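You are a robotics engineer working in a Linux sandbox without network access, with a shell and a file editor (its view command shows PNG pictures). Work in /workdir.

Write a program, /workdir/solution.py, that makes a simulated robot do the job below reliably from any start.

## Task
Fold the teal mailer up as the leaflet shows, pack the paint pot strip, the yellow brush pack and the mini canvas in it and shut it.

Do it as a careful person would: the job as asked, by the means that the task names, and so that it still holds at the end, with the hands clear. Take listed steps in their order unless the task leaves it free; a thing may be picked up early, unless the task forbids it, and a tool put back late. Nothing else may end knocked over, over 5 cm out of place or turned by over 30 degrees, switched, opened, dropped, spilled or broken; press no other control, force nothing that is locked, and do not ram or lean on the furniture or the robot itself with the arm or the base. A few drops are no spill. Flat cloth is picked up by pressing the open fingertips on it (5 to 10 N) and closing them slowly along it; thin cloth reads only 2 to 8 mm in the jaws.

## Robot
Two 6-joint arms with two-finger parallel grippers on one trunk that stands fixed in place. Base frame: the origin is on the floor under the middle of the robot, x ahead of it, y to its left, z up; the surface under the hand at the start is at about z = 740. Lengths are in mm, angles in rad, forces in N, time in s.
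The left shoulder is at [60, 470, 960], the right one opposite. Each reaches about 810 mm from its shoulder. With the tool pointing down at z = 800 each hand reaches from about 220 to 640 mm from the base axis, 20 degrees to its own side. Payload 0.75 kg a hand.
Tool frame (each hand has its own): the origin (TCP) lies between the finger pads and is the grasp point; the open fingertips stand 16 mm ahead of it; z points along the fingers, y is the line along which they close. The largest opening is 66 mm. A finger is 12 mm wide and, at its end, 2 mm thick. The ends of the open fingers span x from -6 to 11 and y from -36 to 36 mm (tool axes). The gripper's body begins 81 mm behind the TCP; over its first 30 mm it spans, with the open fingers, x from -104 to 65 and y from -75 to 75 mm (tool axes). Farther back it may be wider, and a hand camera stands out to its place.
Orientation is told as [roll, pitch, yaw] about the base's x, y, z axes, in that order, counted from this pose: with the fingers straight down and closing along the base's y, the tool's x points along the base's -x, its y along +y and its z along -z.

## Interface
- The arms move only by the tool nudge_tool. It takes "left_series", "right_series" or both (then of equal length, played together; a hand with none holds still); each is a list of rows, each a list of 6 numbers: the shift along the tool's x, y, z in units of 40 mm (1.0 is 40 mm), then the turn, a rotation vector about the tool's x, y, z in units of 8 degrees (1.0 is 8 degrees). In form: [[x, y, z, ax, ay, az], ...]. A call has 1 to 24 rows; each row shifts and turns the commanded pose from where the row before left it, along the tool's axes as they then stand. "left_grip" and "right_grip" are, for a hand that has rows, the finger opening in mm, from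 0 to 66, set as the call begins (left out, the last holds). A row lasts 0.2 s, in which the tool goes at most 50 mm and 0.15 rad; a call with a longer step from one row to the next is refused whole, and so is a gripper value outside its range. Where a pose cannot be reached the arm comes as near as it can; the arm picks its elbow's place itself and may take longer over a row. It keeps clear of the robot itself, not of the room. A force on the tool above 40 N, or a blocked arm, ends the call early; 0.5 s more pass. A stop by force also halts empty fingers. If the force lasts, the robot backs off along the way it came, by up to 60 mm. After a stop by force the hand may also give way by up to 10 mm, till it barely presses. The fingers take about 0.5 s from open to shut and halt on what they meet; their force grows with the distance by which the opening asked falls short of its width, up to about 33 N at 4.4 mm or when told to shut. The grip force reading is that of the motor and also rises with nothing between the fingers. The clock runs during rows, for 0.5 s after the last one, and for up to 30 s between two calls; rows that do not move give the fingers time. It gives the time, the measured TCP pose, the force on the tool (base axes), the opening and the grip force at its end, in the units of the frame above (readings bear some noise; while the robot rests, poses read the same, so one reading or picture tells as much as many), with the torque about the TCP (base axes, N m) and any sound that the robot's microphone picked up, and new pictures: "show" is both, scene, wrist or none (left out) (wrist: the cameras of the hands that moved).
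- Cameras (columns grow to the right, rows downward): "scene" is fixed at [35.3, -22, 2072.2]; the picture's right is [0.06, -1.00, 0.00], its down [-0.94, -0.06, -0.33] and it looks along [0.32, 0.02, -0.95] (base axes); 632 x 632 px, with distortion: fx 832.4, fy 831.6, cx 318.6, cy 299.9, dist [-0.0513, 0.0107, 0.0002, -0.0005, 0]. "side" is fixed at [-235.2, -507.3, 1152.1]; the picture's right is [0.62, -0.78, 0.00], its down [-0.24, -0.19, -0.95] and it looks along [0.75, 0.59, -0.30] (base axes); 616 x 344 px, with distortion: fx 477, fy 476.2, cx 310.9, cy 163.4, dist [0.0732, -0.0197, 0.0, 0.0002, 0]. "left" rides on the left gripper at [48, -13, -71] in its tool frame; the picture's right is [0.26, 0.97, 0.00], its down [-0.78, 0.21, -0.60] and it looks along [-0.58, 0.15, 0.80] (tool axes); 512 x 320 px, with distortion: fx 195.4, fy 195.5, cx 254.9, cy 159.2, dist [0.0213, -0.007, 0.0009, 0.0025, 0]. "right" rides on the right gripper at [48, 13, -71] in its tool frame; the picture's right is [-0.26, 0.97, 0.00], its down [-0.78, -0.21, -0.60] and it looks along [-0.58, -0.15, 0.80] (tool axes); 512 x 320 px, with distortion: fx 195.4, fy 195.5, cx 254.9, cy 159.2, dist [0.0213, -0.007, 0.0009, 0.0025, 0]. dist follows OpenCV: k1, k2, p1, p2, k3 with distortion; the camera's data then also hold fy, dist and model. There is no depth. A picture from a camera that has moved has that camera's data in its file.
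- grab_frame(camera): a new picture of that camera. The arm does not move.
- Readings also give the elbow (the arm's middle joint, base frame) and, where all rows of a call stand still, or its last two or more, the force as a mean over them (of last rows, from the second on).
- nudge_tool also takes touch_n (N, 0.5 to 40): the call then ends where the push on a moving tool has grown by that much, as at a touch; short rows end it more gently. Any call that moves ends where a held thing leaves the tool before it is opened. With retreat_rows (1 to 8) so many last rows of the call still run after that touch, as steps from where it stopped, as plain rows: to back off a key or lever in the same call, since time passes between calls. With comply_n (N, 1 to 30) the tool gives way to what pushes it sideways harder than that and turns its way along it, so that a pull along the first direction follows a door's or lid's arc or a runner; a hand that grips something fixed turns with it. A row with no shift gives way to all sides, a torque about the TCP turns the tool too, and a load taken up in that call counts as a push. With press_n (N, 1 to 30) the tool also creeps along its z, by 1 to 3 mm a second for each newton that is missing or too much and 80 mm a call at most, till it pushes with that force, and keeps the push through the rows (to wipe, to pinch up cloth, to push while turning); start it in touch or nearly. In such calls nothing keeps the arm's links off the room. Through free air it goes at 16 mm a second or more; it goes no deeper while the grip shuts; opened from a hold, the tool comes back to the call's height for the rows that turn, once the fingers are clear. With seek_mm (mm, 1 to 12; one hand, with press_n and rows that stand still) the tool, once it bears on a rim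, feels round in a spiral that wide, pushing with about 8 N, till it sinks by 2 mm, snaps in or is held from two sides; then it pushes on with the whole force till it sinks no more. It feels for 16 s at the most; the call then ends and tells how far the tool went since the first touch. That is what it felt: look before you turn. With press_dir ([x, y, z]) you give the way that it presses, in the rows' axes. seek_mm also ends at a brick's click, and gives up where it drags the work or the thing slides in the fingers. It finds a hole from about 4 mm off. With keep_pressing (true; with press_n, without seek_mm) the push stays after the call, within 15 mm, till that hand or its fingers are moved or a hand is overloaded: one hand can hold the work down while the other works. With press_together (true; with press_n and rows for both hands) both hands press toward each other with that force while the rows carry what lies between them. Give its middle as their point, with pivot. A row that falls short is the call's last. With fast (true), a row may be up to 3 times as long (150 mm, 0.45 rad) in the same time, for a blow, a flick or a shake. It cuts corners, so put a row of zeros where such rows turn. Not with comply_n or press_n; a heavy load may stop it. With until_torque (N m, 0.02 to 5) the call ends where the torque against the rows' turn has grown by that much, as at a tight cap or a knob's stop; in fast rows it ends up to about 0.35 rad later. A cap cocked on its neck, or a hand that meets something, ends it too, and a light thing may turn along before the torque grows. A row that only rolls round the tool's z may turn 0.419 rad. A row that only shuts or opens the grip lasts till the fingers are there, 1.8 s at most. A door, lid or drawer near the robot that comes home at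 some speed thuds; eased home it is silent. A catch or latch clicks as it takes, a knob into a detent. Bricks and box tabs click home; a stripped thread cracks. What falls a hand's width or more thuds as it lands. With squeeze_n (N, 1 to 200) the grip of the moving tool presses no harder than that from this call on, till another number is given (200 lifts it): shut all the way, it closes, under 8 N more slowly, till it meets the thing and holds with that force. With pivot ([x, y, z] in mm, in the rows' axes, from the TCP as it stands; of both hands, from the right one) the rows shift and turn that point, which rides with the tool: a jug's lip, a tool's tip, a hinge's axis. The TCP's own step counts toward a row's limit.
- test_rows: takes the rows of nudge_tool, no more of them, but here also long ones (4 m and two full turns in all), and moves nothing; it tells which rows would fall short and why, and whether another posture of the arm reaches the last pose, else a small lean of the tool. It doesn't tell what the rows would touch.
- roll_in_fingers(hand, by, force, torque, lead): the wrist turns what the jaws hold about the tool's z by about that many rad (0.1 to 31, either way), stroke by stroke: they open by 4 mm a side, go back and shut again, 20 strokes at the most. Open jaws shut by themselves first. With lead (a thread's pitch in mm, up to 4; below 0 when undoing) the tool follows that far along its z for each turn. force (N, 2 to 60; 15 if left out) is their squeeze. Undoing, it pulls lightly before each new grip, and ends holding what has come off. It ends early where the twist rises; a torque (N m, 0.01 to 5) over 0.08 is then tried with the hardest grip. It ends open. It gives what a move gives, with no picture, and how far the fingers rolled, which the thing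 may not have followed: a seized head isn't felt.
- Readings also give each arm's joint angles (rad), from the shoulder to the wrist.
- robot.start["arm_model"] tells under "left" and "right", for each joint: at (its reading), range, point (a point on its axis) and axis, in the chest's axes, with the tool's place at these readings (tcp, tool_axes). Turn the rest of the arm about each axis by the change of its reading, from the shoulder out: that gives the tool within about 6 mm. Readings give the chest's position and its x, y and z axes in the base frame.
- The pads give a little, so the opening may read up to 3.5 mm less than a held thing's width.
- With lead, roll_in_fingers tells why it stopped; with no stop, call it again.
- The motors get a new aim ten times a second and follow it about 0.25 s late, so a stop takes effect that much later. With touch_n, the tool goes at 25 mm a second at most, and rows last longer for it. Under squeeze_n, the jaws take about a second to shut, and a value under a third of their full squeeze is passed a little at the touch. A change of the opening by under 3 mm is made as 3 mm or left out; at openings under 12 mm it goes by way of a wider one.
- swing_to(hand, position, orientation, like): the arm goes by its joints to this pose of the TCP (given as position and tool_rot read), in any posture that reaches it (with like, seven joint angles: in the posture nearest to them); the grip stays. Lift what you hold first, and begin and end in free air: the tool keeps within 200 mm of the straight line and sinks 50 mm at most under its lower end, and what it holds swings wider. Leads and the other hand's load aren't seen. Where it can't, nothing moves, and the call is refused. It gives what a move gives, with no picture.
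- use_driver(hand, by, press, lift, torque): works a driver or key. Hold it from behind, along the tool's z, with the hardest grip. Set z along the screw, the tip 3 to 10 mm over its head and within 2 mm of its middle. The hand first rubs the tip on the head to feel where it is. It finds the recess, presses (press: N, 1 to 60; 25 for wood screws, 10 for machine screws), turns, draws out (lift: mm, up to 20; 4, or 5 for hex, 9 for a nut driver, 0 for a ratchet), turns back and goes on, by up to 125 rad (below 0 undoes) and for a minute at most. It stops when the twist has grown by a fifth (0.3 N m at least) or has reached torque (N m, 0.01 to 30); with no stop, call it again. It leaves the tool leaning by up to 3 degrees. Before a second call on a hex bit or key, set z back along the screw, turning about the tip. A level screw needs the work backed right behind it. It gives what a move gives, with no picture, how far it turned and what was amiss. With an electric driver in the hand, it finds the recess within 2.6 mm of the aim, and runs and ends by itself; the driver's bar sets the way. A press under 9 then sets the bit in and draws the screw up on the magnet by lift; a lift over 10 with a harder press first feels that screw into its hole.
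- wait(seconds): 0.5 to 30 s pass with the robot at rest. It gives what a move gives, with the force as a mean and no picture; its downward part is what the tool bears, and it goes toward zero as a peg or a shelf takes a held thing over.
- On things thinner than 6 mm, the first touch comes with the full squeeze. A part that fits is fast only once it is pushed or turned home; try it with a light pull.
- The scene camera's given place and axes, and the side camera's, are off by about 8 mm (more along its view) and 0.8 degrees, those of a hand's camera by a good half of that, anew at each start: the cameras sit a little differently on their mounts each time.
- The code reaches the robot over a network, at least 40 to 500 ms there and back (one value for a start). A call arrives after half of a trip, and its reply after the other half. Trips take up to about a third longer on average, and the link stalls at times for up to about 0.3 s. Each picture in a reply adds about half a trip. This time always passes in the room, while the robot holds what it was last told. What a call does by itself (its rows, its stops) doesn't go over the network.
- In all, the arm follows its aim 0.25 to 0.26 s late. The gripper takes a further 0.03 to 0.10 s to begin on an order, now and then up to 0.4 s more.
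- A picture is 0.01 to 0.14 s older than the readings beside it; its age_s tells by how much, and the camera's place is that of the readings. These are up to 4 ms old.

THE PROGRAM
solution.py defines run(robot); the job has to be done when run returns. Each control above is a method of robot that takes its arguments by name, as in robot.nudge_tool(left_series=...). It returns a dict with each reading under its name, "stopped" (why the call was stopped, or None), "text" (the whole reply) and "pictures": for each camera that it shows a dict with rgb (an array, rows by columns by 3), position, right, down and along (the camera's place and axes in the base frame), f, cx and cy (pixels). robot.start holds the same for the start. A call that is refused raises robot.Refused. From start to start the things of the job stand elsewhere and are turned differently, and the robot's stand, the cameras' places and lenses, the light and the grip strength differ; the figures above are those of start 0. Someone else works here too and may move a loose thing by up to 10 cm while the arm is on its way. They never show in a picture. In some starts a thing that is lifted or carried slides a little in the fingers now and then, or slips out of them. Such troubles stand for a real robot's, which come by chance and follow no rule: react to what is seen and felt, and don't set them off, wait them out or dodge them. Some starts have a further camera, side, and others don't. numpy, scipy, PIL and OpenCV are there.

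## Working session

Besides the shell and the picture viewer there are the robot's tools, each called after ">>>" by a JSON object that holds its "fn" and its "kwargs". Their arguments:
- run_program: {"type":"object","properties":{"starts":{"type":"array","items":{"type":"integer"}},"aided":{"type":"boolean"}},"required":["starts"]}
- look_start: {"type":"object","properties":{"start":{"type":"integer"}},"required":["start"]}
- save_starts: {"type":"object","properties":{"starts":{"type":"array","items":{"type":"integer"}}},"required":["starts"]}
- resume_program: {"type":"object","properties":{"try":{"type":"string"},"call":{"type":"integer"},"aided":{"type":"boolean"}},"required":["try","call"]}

Start 0 reads:
t: 0.0
left_position: [322.1, 146.0, 1037.3]
left_tool_rot: [0.016, 0.014, -0.003]
left_contact_force: [-0.2, 0.5, 0.9]
left_moment: [0.01, 0.03, 0.0]
left_width: 66.1
left_grasp_force: 0.1
left_joint angles: [0.89, 0.211, 0.0, 1.374, 0.002, 1.58, 0.887]
left_elbow: [136.0, 376.1, 1241.0]
right_position: [269.6, -104.3, 1059.3]
right_tool_rot: [-0.019, 0.01, 0.005]
right_contact_force: [0.0, 0.3, 0.5]
right_moment: [0.0, 0.01, 0.0]
right_width: 66.1
right_grasp_force: 0.1
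right_joint angles: [1.051, 0.23, 0.0, 1.272, 0.0, 1.662, 1.044]
right_elbow: [122.9, -360.0, 1238.0]
chest position: [0.0, -0.0, 960.0]
chest axes: [[1.0, 0.0, 0.0], [0.0, 1.0, 0.0], [0.0, 0.0, 1.0]]
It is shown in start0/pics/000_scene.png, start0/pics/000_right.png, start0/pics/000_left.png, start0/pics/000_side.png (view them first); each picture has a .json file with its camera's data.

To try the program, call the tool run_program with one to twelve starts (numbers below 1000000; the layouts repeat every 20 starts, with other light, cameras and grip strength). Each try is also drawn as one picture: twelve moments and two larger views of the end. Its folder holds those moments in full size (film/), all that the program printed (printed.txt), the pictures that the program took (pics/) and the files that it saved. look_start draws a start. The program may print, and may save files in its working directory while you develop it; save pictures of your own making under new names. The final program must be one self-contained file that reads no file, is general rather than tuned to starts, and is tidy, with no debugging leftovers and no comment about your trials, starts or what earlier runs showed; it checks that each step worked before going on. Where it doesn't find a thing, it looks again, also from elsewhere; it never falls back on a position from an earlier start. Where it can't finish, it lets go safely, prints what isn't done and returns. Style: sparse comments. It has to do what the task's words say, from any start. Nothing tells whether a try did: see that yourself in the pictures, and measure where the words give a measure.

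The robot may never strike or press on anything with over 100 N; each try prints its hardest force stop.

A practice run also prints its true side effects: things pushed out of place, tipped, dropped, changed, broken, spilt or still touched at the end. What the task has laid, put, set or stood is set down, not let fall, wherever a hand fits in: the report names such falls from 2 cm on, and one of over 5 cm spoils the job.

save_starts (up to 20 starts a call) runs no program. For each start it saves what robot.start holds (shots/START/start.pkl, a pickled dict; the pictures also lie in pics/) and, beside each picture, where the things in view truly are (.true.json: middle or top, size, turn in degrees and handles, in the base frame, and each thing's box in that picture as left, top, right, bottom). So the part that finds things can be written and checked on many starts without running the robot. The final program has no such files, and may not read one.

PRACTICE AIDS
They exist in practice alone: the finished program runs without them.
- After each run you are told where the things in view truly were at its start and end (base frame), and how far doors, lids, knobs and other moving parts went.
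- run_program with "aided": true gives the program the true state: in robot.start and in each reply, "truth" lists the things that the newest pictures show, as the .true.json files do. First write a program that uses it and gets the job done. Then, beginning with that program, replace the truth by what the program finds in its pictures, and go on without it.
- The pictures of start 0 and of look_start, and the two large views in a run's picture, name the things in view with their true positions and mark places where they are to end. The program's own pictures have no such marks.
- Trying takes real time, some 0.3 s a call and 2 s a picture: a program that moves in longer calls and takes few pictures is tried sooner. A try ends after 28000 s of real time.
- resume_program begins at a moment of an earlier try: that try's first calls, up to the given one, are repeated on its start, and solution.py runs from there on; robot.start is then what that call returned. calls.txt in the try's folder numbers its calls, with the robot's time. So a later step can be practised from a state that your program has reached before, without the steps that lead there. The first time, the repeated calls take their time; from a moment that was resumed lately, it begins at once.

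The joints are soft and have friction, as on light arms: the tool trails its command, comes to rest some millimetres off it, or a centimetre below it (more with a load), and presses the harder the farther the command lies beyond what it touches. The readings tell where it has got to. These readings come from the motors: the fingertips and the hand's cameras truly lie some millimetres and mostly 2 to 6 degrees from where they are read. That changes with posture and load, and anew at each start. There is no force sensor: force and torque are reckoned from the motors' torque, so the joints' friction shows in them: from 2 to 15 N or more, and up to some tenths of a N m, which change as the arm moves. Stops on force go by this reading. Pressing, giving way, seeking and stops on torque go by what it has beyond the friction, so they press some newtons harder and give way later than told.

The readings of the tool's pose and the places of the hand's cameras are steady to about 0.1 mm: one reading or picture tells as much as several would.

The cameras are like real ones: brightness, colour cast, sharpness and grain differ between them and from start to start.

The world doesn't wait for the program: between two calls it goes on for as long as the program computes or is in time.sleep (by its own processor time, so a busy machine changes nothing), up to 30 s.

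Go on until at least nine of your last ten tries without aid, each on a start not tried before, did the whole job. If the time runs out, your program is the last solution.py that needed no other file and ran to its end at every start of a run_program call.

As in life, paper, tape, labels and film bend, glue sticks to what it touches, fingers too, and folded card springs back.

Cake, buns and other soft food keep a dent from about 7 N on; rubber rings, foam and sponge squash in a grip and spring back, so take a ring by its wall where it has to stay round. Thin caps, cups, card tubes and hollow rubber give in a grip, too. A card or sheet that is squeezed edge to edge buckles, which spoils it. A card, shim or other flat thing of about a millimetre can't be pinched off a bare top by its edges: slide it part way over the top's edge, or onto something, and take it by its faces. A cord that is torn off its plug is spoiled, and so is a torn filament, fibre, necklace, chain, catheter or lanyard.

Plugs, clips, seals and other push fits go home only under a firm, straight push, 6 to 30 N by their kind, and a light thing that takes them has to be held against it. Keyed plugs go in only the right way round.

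```bash
cd /workdir; ls -laR . | head -50; nproc; free -g; python3 -c "import cv2, scipy, numpy; print(cv2.__version__, scipy.__version__, numpy.__version__)"; pip list 2>/dev/null
```

```text
.:
total 16
drwxr-xr-x  4 agent agent 4096 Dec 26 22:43 .
drwxr-xr-x 22 root  root  4096 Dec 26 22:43 ..
drwxr-xr-x  2 agent agent 4096 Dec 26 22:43 pics
drwxr-xr-x  3 agent agent 4096 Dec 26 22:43 start0

./pics:
total 8
drwxr-xr-x 2 agent agent 4096 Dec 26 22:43 .
drwxr-xr-x 4 agent agent 4096 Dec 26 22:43 ..

./start0:
total 12
drwxr-xr-x 3 agent agent 4096 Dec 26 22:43 .
drwxr-xr-x 4 agent agent 4096 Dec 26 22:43 ..
drwxr-xr-x 2 agent agent 4096 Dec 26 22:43 pics

./start0/pics:
total 1304
drwxr-xr-x 2 agent agent   4096 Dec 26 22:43 .
drwxr-xr-x 3 agent agent   4096 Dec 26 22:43 ..
-rw-r--r-- 1 agent agent    271 Jan  1  1970 000_left.json
-rw-r--r-- 1 agent agent 224929 Jan  1  1970 000_left.png
-rw-r--r-- 1 agent agent    274 Jan  1  1970 000_right.json
-rw-r--r-- 1 agent agent 245850 Jan  1  1970 000_right.png
-rw-r--r-- 1 agent agent    272 Jan  1  1970 000_scene.json
-rw-r--r-- 1 agent agent 575711 Jan  1  1970 000_scene.png
-rw-r--r-- 1 agent agent    273 Jan  1  1970 000_side.json
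-rw-r--r-- 1 agent agent 254002 Jan  1  1970 000_side.png
2
               total        used        free      shared  buff/cache   available
Mem:               3           0           3           0           0           3
Swap:              0           0           0
4.12.0 1.16.1 2.3.5
```

View /workdir/start0/pics/000_scene.png

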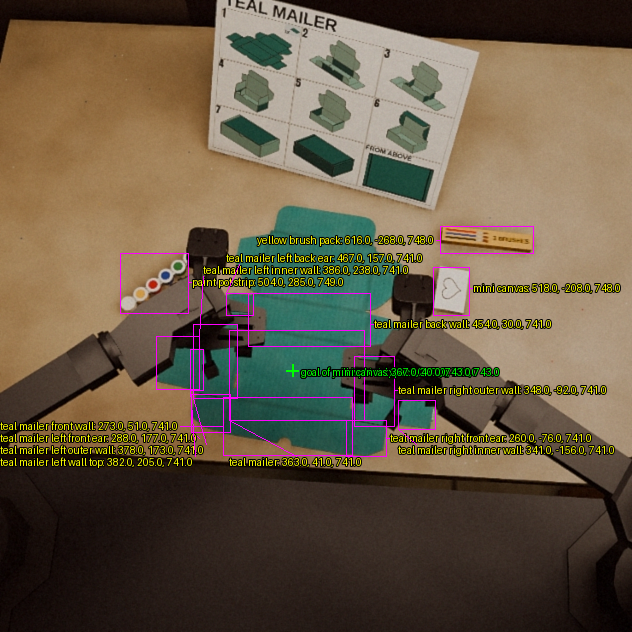

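View /workdir/start0/pics/000_right.png

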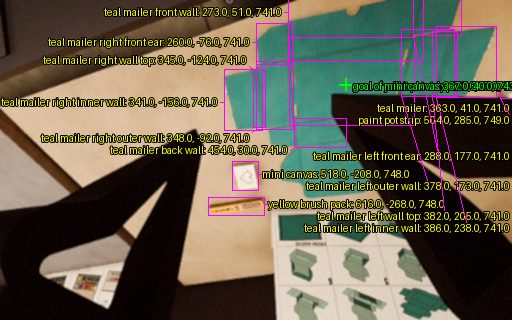

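View /workdir/start0/pics/000_left.png

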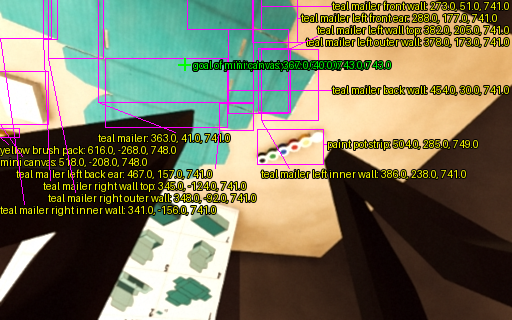

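View /workdir/start0/pics/000_side.png

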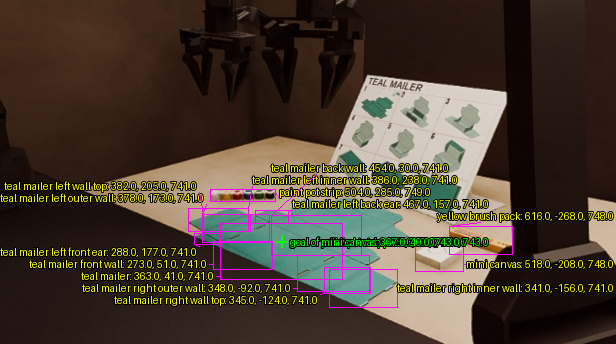

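>>> {"fn": "save_starts", "kwargs": {"starts": [0,1,2,3,4,5,6,7,8,9,10,11,12,13,14,15,16,17,18,19]}}

```text
shots/0: start.pkl, pics/000_scene.true.json, pics/000_right.true.json, pics/000_left.true.json, pics/000_side.true.json
shots/1: start.pkl, pics/000_scene.true.json, pics/000_right.true.json, pics/000_left.true.json, pics/000_side.true.json
shots/2: start.pkl, pics/000_scene.true.json, pics/000_right.true.json, pics/000_left.true.json, pics/000_side.true.json
shots/3: start.pkl, pics/000_scene.true.json, pics/000_right.true.json, pics/000_left.true.json, pics/000_side.true.json
shots/4: start.pkl, pics/000_scene.true.json, pics/000_right.true.json, pics/000_left.true.json, pics/000_side.true.json
shots/5: start.pkl, pics/000_scene.true.json, pics/000_right.true.json, pics/000_left.true.json, pics/000_side.true.json
shots/6: start.pkl, pics/000_scene.true.json, pics/000_right.true.json, pics/000_left.true.json, pics/000_side.true.json
shots/7: start.pkl, pics/000_scene.true.json, pics/000_right.true.json, pics/000_left.true.json, pics/000_side.true.json
shots/8: start.pkl, pics/000_scene.true.json, pics/000_right.true.json, pics/000_left.true.json, pics/000_side.true.json
shots/9: start.pkl, pics/000_scene.true.json, pics/000_right.true.json, pics/000_left.true.json, pics/000_side.true.json
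shots/10: start.pkl, pics/000_scene.true.json, pics/000_right.true.json, pics/000_left.true.json, pics/000_side.true.json
shots/11: start.pkl, pics/000_scene.true.json, pics/000_right.true.json, pics/000_left.true.json, pics/000_side.true.json
shots/12: start.pkl, pics/000_scene.true.json, pics/000_right.true.json, pics/000_left.true.json, pics/000_side.true.json
shots/13: start.pkl, pics/000_scene.true.json, pics/000_right.true.json, pics/000_left.true.json, pics/000_side.true.json
shots/14: start.pkl, pics/000_scene.true.json, pics/000_right.true.json, pics/000_left.true.json, pics/000_side.true.json
shots/15: start.pkl, pics/000_scene.true.json, pics/000_right.true.json, pics/000_left.true.json, pics/000_side.true.json
shots/16: start.pkl, pics/000_scene.true.json, pics/000_right.true.json, pics/000_left.true.json, pics/000_side.true.json
shots/17: start.pkl, pics/000_scene.true.json, pics/000_right.true.json, pics/000_left.true.json, pics/000_side.true.json
shots/18: start.pkl, pics/000_scene.true.json, pics/000_right.true.json, pics/000_left.true.json, pics/000_side.true.json
shots/19: start.pkl, pics/000_scene.true.json, pics/000_right.true.json, pics/000_left.true.json, pics/000_side.true.json
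```

```bash
cd /workdir; cat start0/pics/*.json; ls -R shots | head -40
```

```text
{"position": [275.8, 132.3, 1108.2], "right": [-0.253, 0.9673, 0.0182], "down": [0.7842, 0.194, 0.5894], "along": [0.5666, 0.1634, -0.8077], "f": 195.4, "cx": 254.9, "cy": 159.2, "fy": 195.5, "dist": [0.0213, -0.007, 0.0009, 0.0025, 0], "model": "radial", "age_s": 0.049}{"position": [221.7, -90.4, 1130.7], "right": [0.2504, 0.9679, -0.0211], "down": [0.783, -0.1896, 0.5924], "along": [0.5694, -0.1649, -0.8054], "f": 195.4, "cx": 254.9, "cy": 159.2, "fy": 195.5, "dist": [0.0213, -0.007, 0.0009, 0.0025, 0], "model": "radial", "age_s": 0.034}{"position": [35.3, -22.0, 2072.2], "right": [0.0603, -0.9982, 0.0], "down": [-0.944, -0.057, -0.3251], "along": [0.3245, 0.0196, -0.9457], "f": 832.4, "cx": 318.6, "cy": 299.9, "fy": 831.6, "dist": [-0.0513, 0.0107, 0.0002, -0.0005, 0], "model": "radial", "age_s": 0.029}{"position": [-235.2, -507.3, 1152.1], "right": [0.6224, -0.7827, 0.0], "down": [-0.2353, -0.1871, -0.9538], "along": [0.7465, 0.5936, -0.3006], "f": 477.0, "cx": 310.9, "cy": 163.4, "fy": 476.2, "dist": [0.0732, -0.0197, 0.0, 0.0002, 0], "model": "radial", "age_s": 0.035}shots:
0
1
10
11
12
13
14
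15
16
17
18
19
2
3
4
5
6
7
8
9

shots/0:
pics
start.pkl

shots/0/pics:
000_left.json
000_left.png
000_left.true.json
000_right.json
000_right.png
000_right.true.json
000_scene.json
000_scene.png
000_scene.true.json
000_side.json
000_side.png
000_side.true.json
```

```bash
cd /workdir; cat shots/0/pics/000_scene.true.json; echo; python3 -c "
import pickle
d=pickle.load(open('shots/0/start.pkl','rb'))
for k,v in d.items():
    if k=='pictures':
        for c,p in v.items(): print(c,{a:(b if a!='rgb' else b.shape) for a,b in p.items()})
    else: print(k,':',v)
"
```

```text
{"time_s": 0.0, "things": [{"name": "teal mailer", "centre": [363.0, 41.0, 741.0], "size": [206.0, 123.0, 3.0], "yaw": -96.0, "tilt": 0, "foot_top_z": [740.0, 743.0], "box": [229, 330, 364, 420]}, {"name": "paint pot strip", "centre": [504.0, 285.0, 749.0], "size": [154.0, 24.0, 19.0], "yaw": -47.0, "tilt": 0, "foot_top_z": [740.0, 759.0], "box": [120, 253, 188, 313]}, {"name": "teal mailer inside", "top": [367.0, 40.0, 743.0], "size": [162.0, 96.0], "yaw": -96.0}, {"name": "yellow brush pack", "centre": [616.0, -268.0, 748.0], "size": [155.0, 28.0, 16.0], "yaw": -93.0, "tilt": 0, "foot_top_z": [740.0, 756.0], "box": [440, 226, 533, 253]}, {"name": "mini canvas", "centre": [518.0, -208.0, 748.0], "size": [76.0, 51.0, 16.0], "yaw": -7.0, "tilt": 0, "foot_top_z": [740.0, 756.0], "box": [433, 267, 469, 315]}, {"name": "teal mailer left front ear", "centre": [288.0, 177.0, 741.0], "handles": [[295.0, 199.0, 741.0]], "moves": "turns", "axis": [0.99, -0.11, 0.0], "pivot": [283.0, 150.0, 741.0], "now": -0.0, "shut_open": [90.0, 0.0], "box": [191, 394, 230, 432]}, {"name": "teal mailer left outer wall", "centre": [378.0, 173.0, 741.0], "moves": "turns", "axis": [0.99, -0.11, 0.0], "pivot": [375.0, 143.0, 741.0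], "now": 0.0, "shut_open": [90.0, 0.0], "box": [193, 324, 237, 398]}, {"name": "teal mailer left wall top", "centre": [382.0, 205.0, 741.0], "moves": "turns", "axis": [0.99, -0.11, 0.0], "pivot": [381.0, 202.0, 741.0], "now": 0.0, "shut_open": [90.0, 0.0], "box": [190, 349, 203, 390]}, {"name": "teal mailer front wall", "centre": [273.0, 51.0, 741.0], "moves": "turns", "axis": [0.11, 0.99, 0.0], "pivot": [302.0, 48.0, 741.0], "now": 0.0, "shut_open": [90.0, 0.0], "box": [223, 397, 352, 455]}, {"name": "teal mailer left inner wall", "centre": [386.0, 238.0, 741.0], "handles": [[388.0, 259.0, 741.0]], "moves": "turns", "axis": [0.99, -0.11, 0.0], "pivot": [382.0, 209.0, 741.0], "now": 0.0, "shut_open": [90.0, 0.0], "box": [156, 336, 199, 389]}, {"name": "teal mailer right front ear", "centre": [260.0, -76.0, 741.0], "handles": [[261.0, -98.0, 741.0]], "moves": "turns", "axis": [-0.99, 0.11, 0.0], "pivot": [261.0, -48.0, 741.0], "now": -0.0, "shut_open": [90.0, 0.0], "box": [346, 420, 386, 456]}, {"name": "teal mailer left back ear", "centre": [467.0, 157.0, 741.0], "handles": [[465.0, 179.0, 741.0]], "moves": "turns", "axis": [0.99, -0.11, 0.0], "pivot": [466.0, 130.0, 741.0], "now": 0.0, "shut_open": [90.0, 0.0], "box": [226, 293, 253, 315]}, {"name": "teal mailer right wall top", "centre": [345.0, -124.0, 741.0], "moves": "turns", "axis": [-0.99, 0.11, 0.0], "pivot": [345.0, -121.0, 741.0], "now": 0.0, "shut_open": [90.0, 0.0]}, {"name": "teal mailer right outer wall", "centre": [348.0, -92.0, 741.0], "moves": "turns", "axis": [-0.99, 0.11, 0.0], "pivot": [352.0, -62.0, 741.0], "now": 0.0, "shut_open": [90.0, 0.0], "box": [354, 356, 394, 426]}, {"name": "teal mailer right inner wall", "centre": [341.0, -156.0, 741.0], "handles": [[339.0, -177.0, 741.0]], "moves": "turns",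 "axis": [-0.99, 0.11, 0.0], "pivot": [344.0, -127.0, 741.0], "now": 0.0, "shut_open": [90.0, 0.0], "box": [398, 400, 435, 429]}, {"name": "teal mailer back wall", "centre": [454.0, 30.0, 741.0], "moves": "turns", "axis": [-0.11, -0.99, 0.0], "pivot": [424.0, 34.0, 741.0], "now": -0.0, "shut_open": [90.0, 0.0], "box": [248, 293, 370, 346]}]}
stopped : None
text : t: 0.0
left_position: [322.1, 146.0, 1037.3]
left_tool_rot: [0.016, 0.014, -0.003]
left_contact_force: [-0.2, 0.5, 0.9]
left_moment: [0.01, 0.03, 0.0]
left_width: 66.1
left_grasp_force: 0.1
left_joint angles: [0.89, 0.211, 0.0, 1.374, 0.002, 1.58, 0.887]
left_elbow: [136.0, 376.1, 1241.0]
right_position: [269.6, -104.3, 1059.3]
right_tool_rot: [-0.019, 0.01, 0.005]
right_contact_force: [0.0, 0.3, 0.5]
right_moment: [0.0, 0.01, 0.0]
right_width: 66.1
right_grasp_force: 0.1
right_joint angles: [1.051, 0.23, 0.0, 1.272, 0.0, 1.662, 1.044]
right_elbow: [122.9, -360.0, 1238.0]
chest position: [0.0, -0.0, 960.0]
chest axes: [[1.0, 0.0, 0.0], [0.0, 1.0, 0.0], [0.0, 0.0, 1.0]]
t : 0.0
left_position : [322.1, 146.0, 1037.3]
left_tool_rot : [0.016, 0.014, -0.003]
left_contact_force : [-0.2, 0.5, 0.9]
left_moment : [0.01, 0.03, 0.0]
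left_width : 66.1
left_grasp_force : 0.1
left_joint angles : [0.89, 0.211, 0.0, 1.374, 0.002, 1.58, 0.887]
left_elbow : [136.0, 376.1, 1241.0]
right_position : [269.6, -104.3, 1059.3]
right_tool_rot : [-0.019, 0.01, 0.005]
right_contact_force : [0.0, 0.3, 0.5]
right_moment : [0.0, 0.01, 0.0]
right_width : 66.1
right_grasp_force : 0.1
right_joint angles : [1.051, 0.23, 0.0, 1.272, 0.0, 1.662, 1.044]
right_elbow : [122.9, -360.0, 1238.0]
chest position : [0.0, -0.0, 960.0]
chest axes : [[1.0, 0.0, 0.0], [0.0, 1.0, 0.0], [0.0, 0.0, 1.0]]
scene {'position': array([  35.3,  -22. , 2072.2]), 'right': array([ 0.0603, -0.9982,  0.    ]), 'down': array([-0.944 , -0.057 , -0.3251]), 'along': array([ 0.3245,  0.0196, -0.9457]), 'f': 832.4, 'cx': 318.6, 'cy': 299.9, 'fy': 831.6, 'dist': array([-0.0513,  0.0107,  0.0002, -0.0005,  0.    ]), 'model': 'radial', 'age_s': 0.029, 'rgb': (632, 632, 3)}
right {'position': array([ 221.7,  -90.4, 1130.7]), 'right': array([ 0.2504,  0.9679, -0.0211]), 'down': array([ 0.783 , -0.1896,  0.5924]), 'along': array([ 0.5694, -0.1649, -0.8054]), 'f': 195.4, 'cx': 254.9, 'cy': 159.2, 'fy': 195.5, 'dist': array([ 0.0213, -0.007 ,  0.0009,  0.0025,  0.    ]), 'model': 'radial', 'age_s': 0.034, 'rgb': (320, 512, 3)}
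left {'position': array([ 275.8,  132.3, 1108.2]), 'right': array([-0.253 ,  0.9673,  0.0182]), 'down': array([0.7842, 0.194 , 0.5894]), 'along': array([ 0.5666,  0.1634, -0.8077]), 'f': 195.4, 'cx': 254.9, 'cy': 159.2, 'fy': 195.5, 'dist': array([ 0.0213, -0.007 ,  0.0009,  0.0025,  0.    ]), 'model': 'radial', 'age_s': 0.049, 'rgb': (320, 512, 3)}
side {'position': array([-235.2, -507.3, 1152.1]), 'right': array([ 0.6224, -0.7827,  0.    ]), 'down': array([-0.2353, -0.1871, -0.9538]), 'along': array([ 0.7465,  0.5936, -0.3006]), 'f': 477.0, 'cx': 310.9, 'cy': 163.4, 'fy': 476.2, 'dist': array([ 0.0732, -0.0197,  0.    ,  0.0002,  0.    ]), 'model': 'radial', 'age_s': 0.035, 'rgb': (344, 616, 3)}
arm_model : {'left': {'at': [0.89012, 0.21101, 0.0, 1.37323, 0.00122, 1.579, 0.8861], 'range': [[-3.05433, 3.05433], [-1.81514, 1.22173], [0.0, 0.0], [0.03491, 3.10669], [-3.05433, 3.05433], [-1.8326, 2.19911], [-3.05433, 3.05433]], 'point': [[60.0, 470.0, -48.0], [60.0, 470.0, 0.0], [60.0, 470.0, 0.0], [136.2, 375.9, 280.9], [262.1, 220.5, 278.2], [325.0, 142.8, 276.9], [323.5, 144.5, 172.2]], 'axis': [[0.0, 0.0, -1.0], [0.7771, 0.6294, 0.0], [0.0, 0.0, 0.0], [0.7771, 0.6294, 0.0], [-0.6293, 0.777, 0.0133], [0.7771, 0.6294, -0.0012], [0.0145, -0.016, 0.9998]], 'slides': [False, False, False, False, False, False, False], 'tcp': [322.2, 146.0, 77.2], 'tool_axes': [[-0.9999, 0.0031, 0.0137], [0.0033, 0.9999, 0.0159], [-0.0137, 0.016, -0.9998]]}, 'right': {'at': [1.05051, 0.23056, 0.0, 1.27182, 0.00087, 1.6612, 1.04441], 'range': [[-3.05433, 3.05433], [-1.81514, 1.22173], [0.0, 0.0], [0.03491, 3.10669], [-3.05433, 3.05433], [-1.8326, 2.19911], [-3.05433, 3.05433]], 'point': [[60.0, -470.0, -48.1], [60.0, -470.0, 0.0], [60.0, -470.0, 0.0], [122.9, -360.2, 278.4], [222.1, -187.1, 292.1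], [271.7, -100.5, 299.0], [270.5, -102.5, 194.2]], 'axis': [[0.0, 0.0, 1.0], [-0.8677, 0.4972, 0.0], [0.0, 0.0, 0.0], [-0.8677, 0.4972, 0.0], [0.496, 0.8656, 0.0684], [-0.8677, 0.4971, 0.0008], [-0.0116, -0.0187, -0.9998]], 'slides': [False, False, False, False, False, False, False], 'tcp': [269.5, -104.2, 99.3], 'tool_axes': [[-0.9999, -0.0052, 0.0109], [-0.0054, 0.9998, -0.0186], [-0.0109, -0.0187, -0.9998]]}}
```

```bash
cd /workdir; mkdir -p tmp; python3 -c "
import cv2,numpy as np
im=cv2.imread('shots/0/pics/000_scene.png')
c=im[0:220,195:490]
cv2.imwrite('tmp/leaf.png',cv2.resize(c,None,fx=4.5,fy=4.5,interpolation=cv2.INTER_CUBIC))
ims=[cv2.imread(f'shots/{i}/pics/000_scene.png') for i in range(20)]
print([i.shape for i in ims])
ims=[cv2.resize(i,(480,480)) for i in ims]
cv2.imwrite('tmp/all1.png',np.vstack([np.hstack(ims[r*4:r*4+4]) for r in range(3)]))
cv2.imwrite('tmp/all2.png',np.vstack([np.hstack(ims[r*4:r*4+4]) for r in range(3,5)]))
"
```

```text
[(632, 632, 3), (632, 632, 3), (632, 632, 3), (632, 632, 3), (632, 632, 3), (632, 632, 3), (632, 632, 3), (632, 632, 3), (632, 632, 3), (632, 632, 3), (632, 632, 3), (632, 632, 3), (632, 632, 3), (632, 632, 3), (632, 632, 3), (632, 632, 3), (632, 632, 3), (632, 632, 3), (632, 632, 3), (632, 632, 3)]
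```

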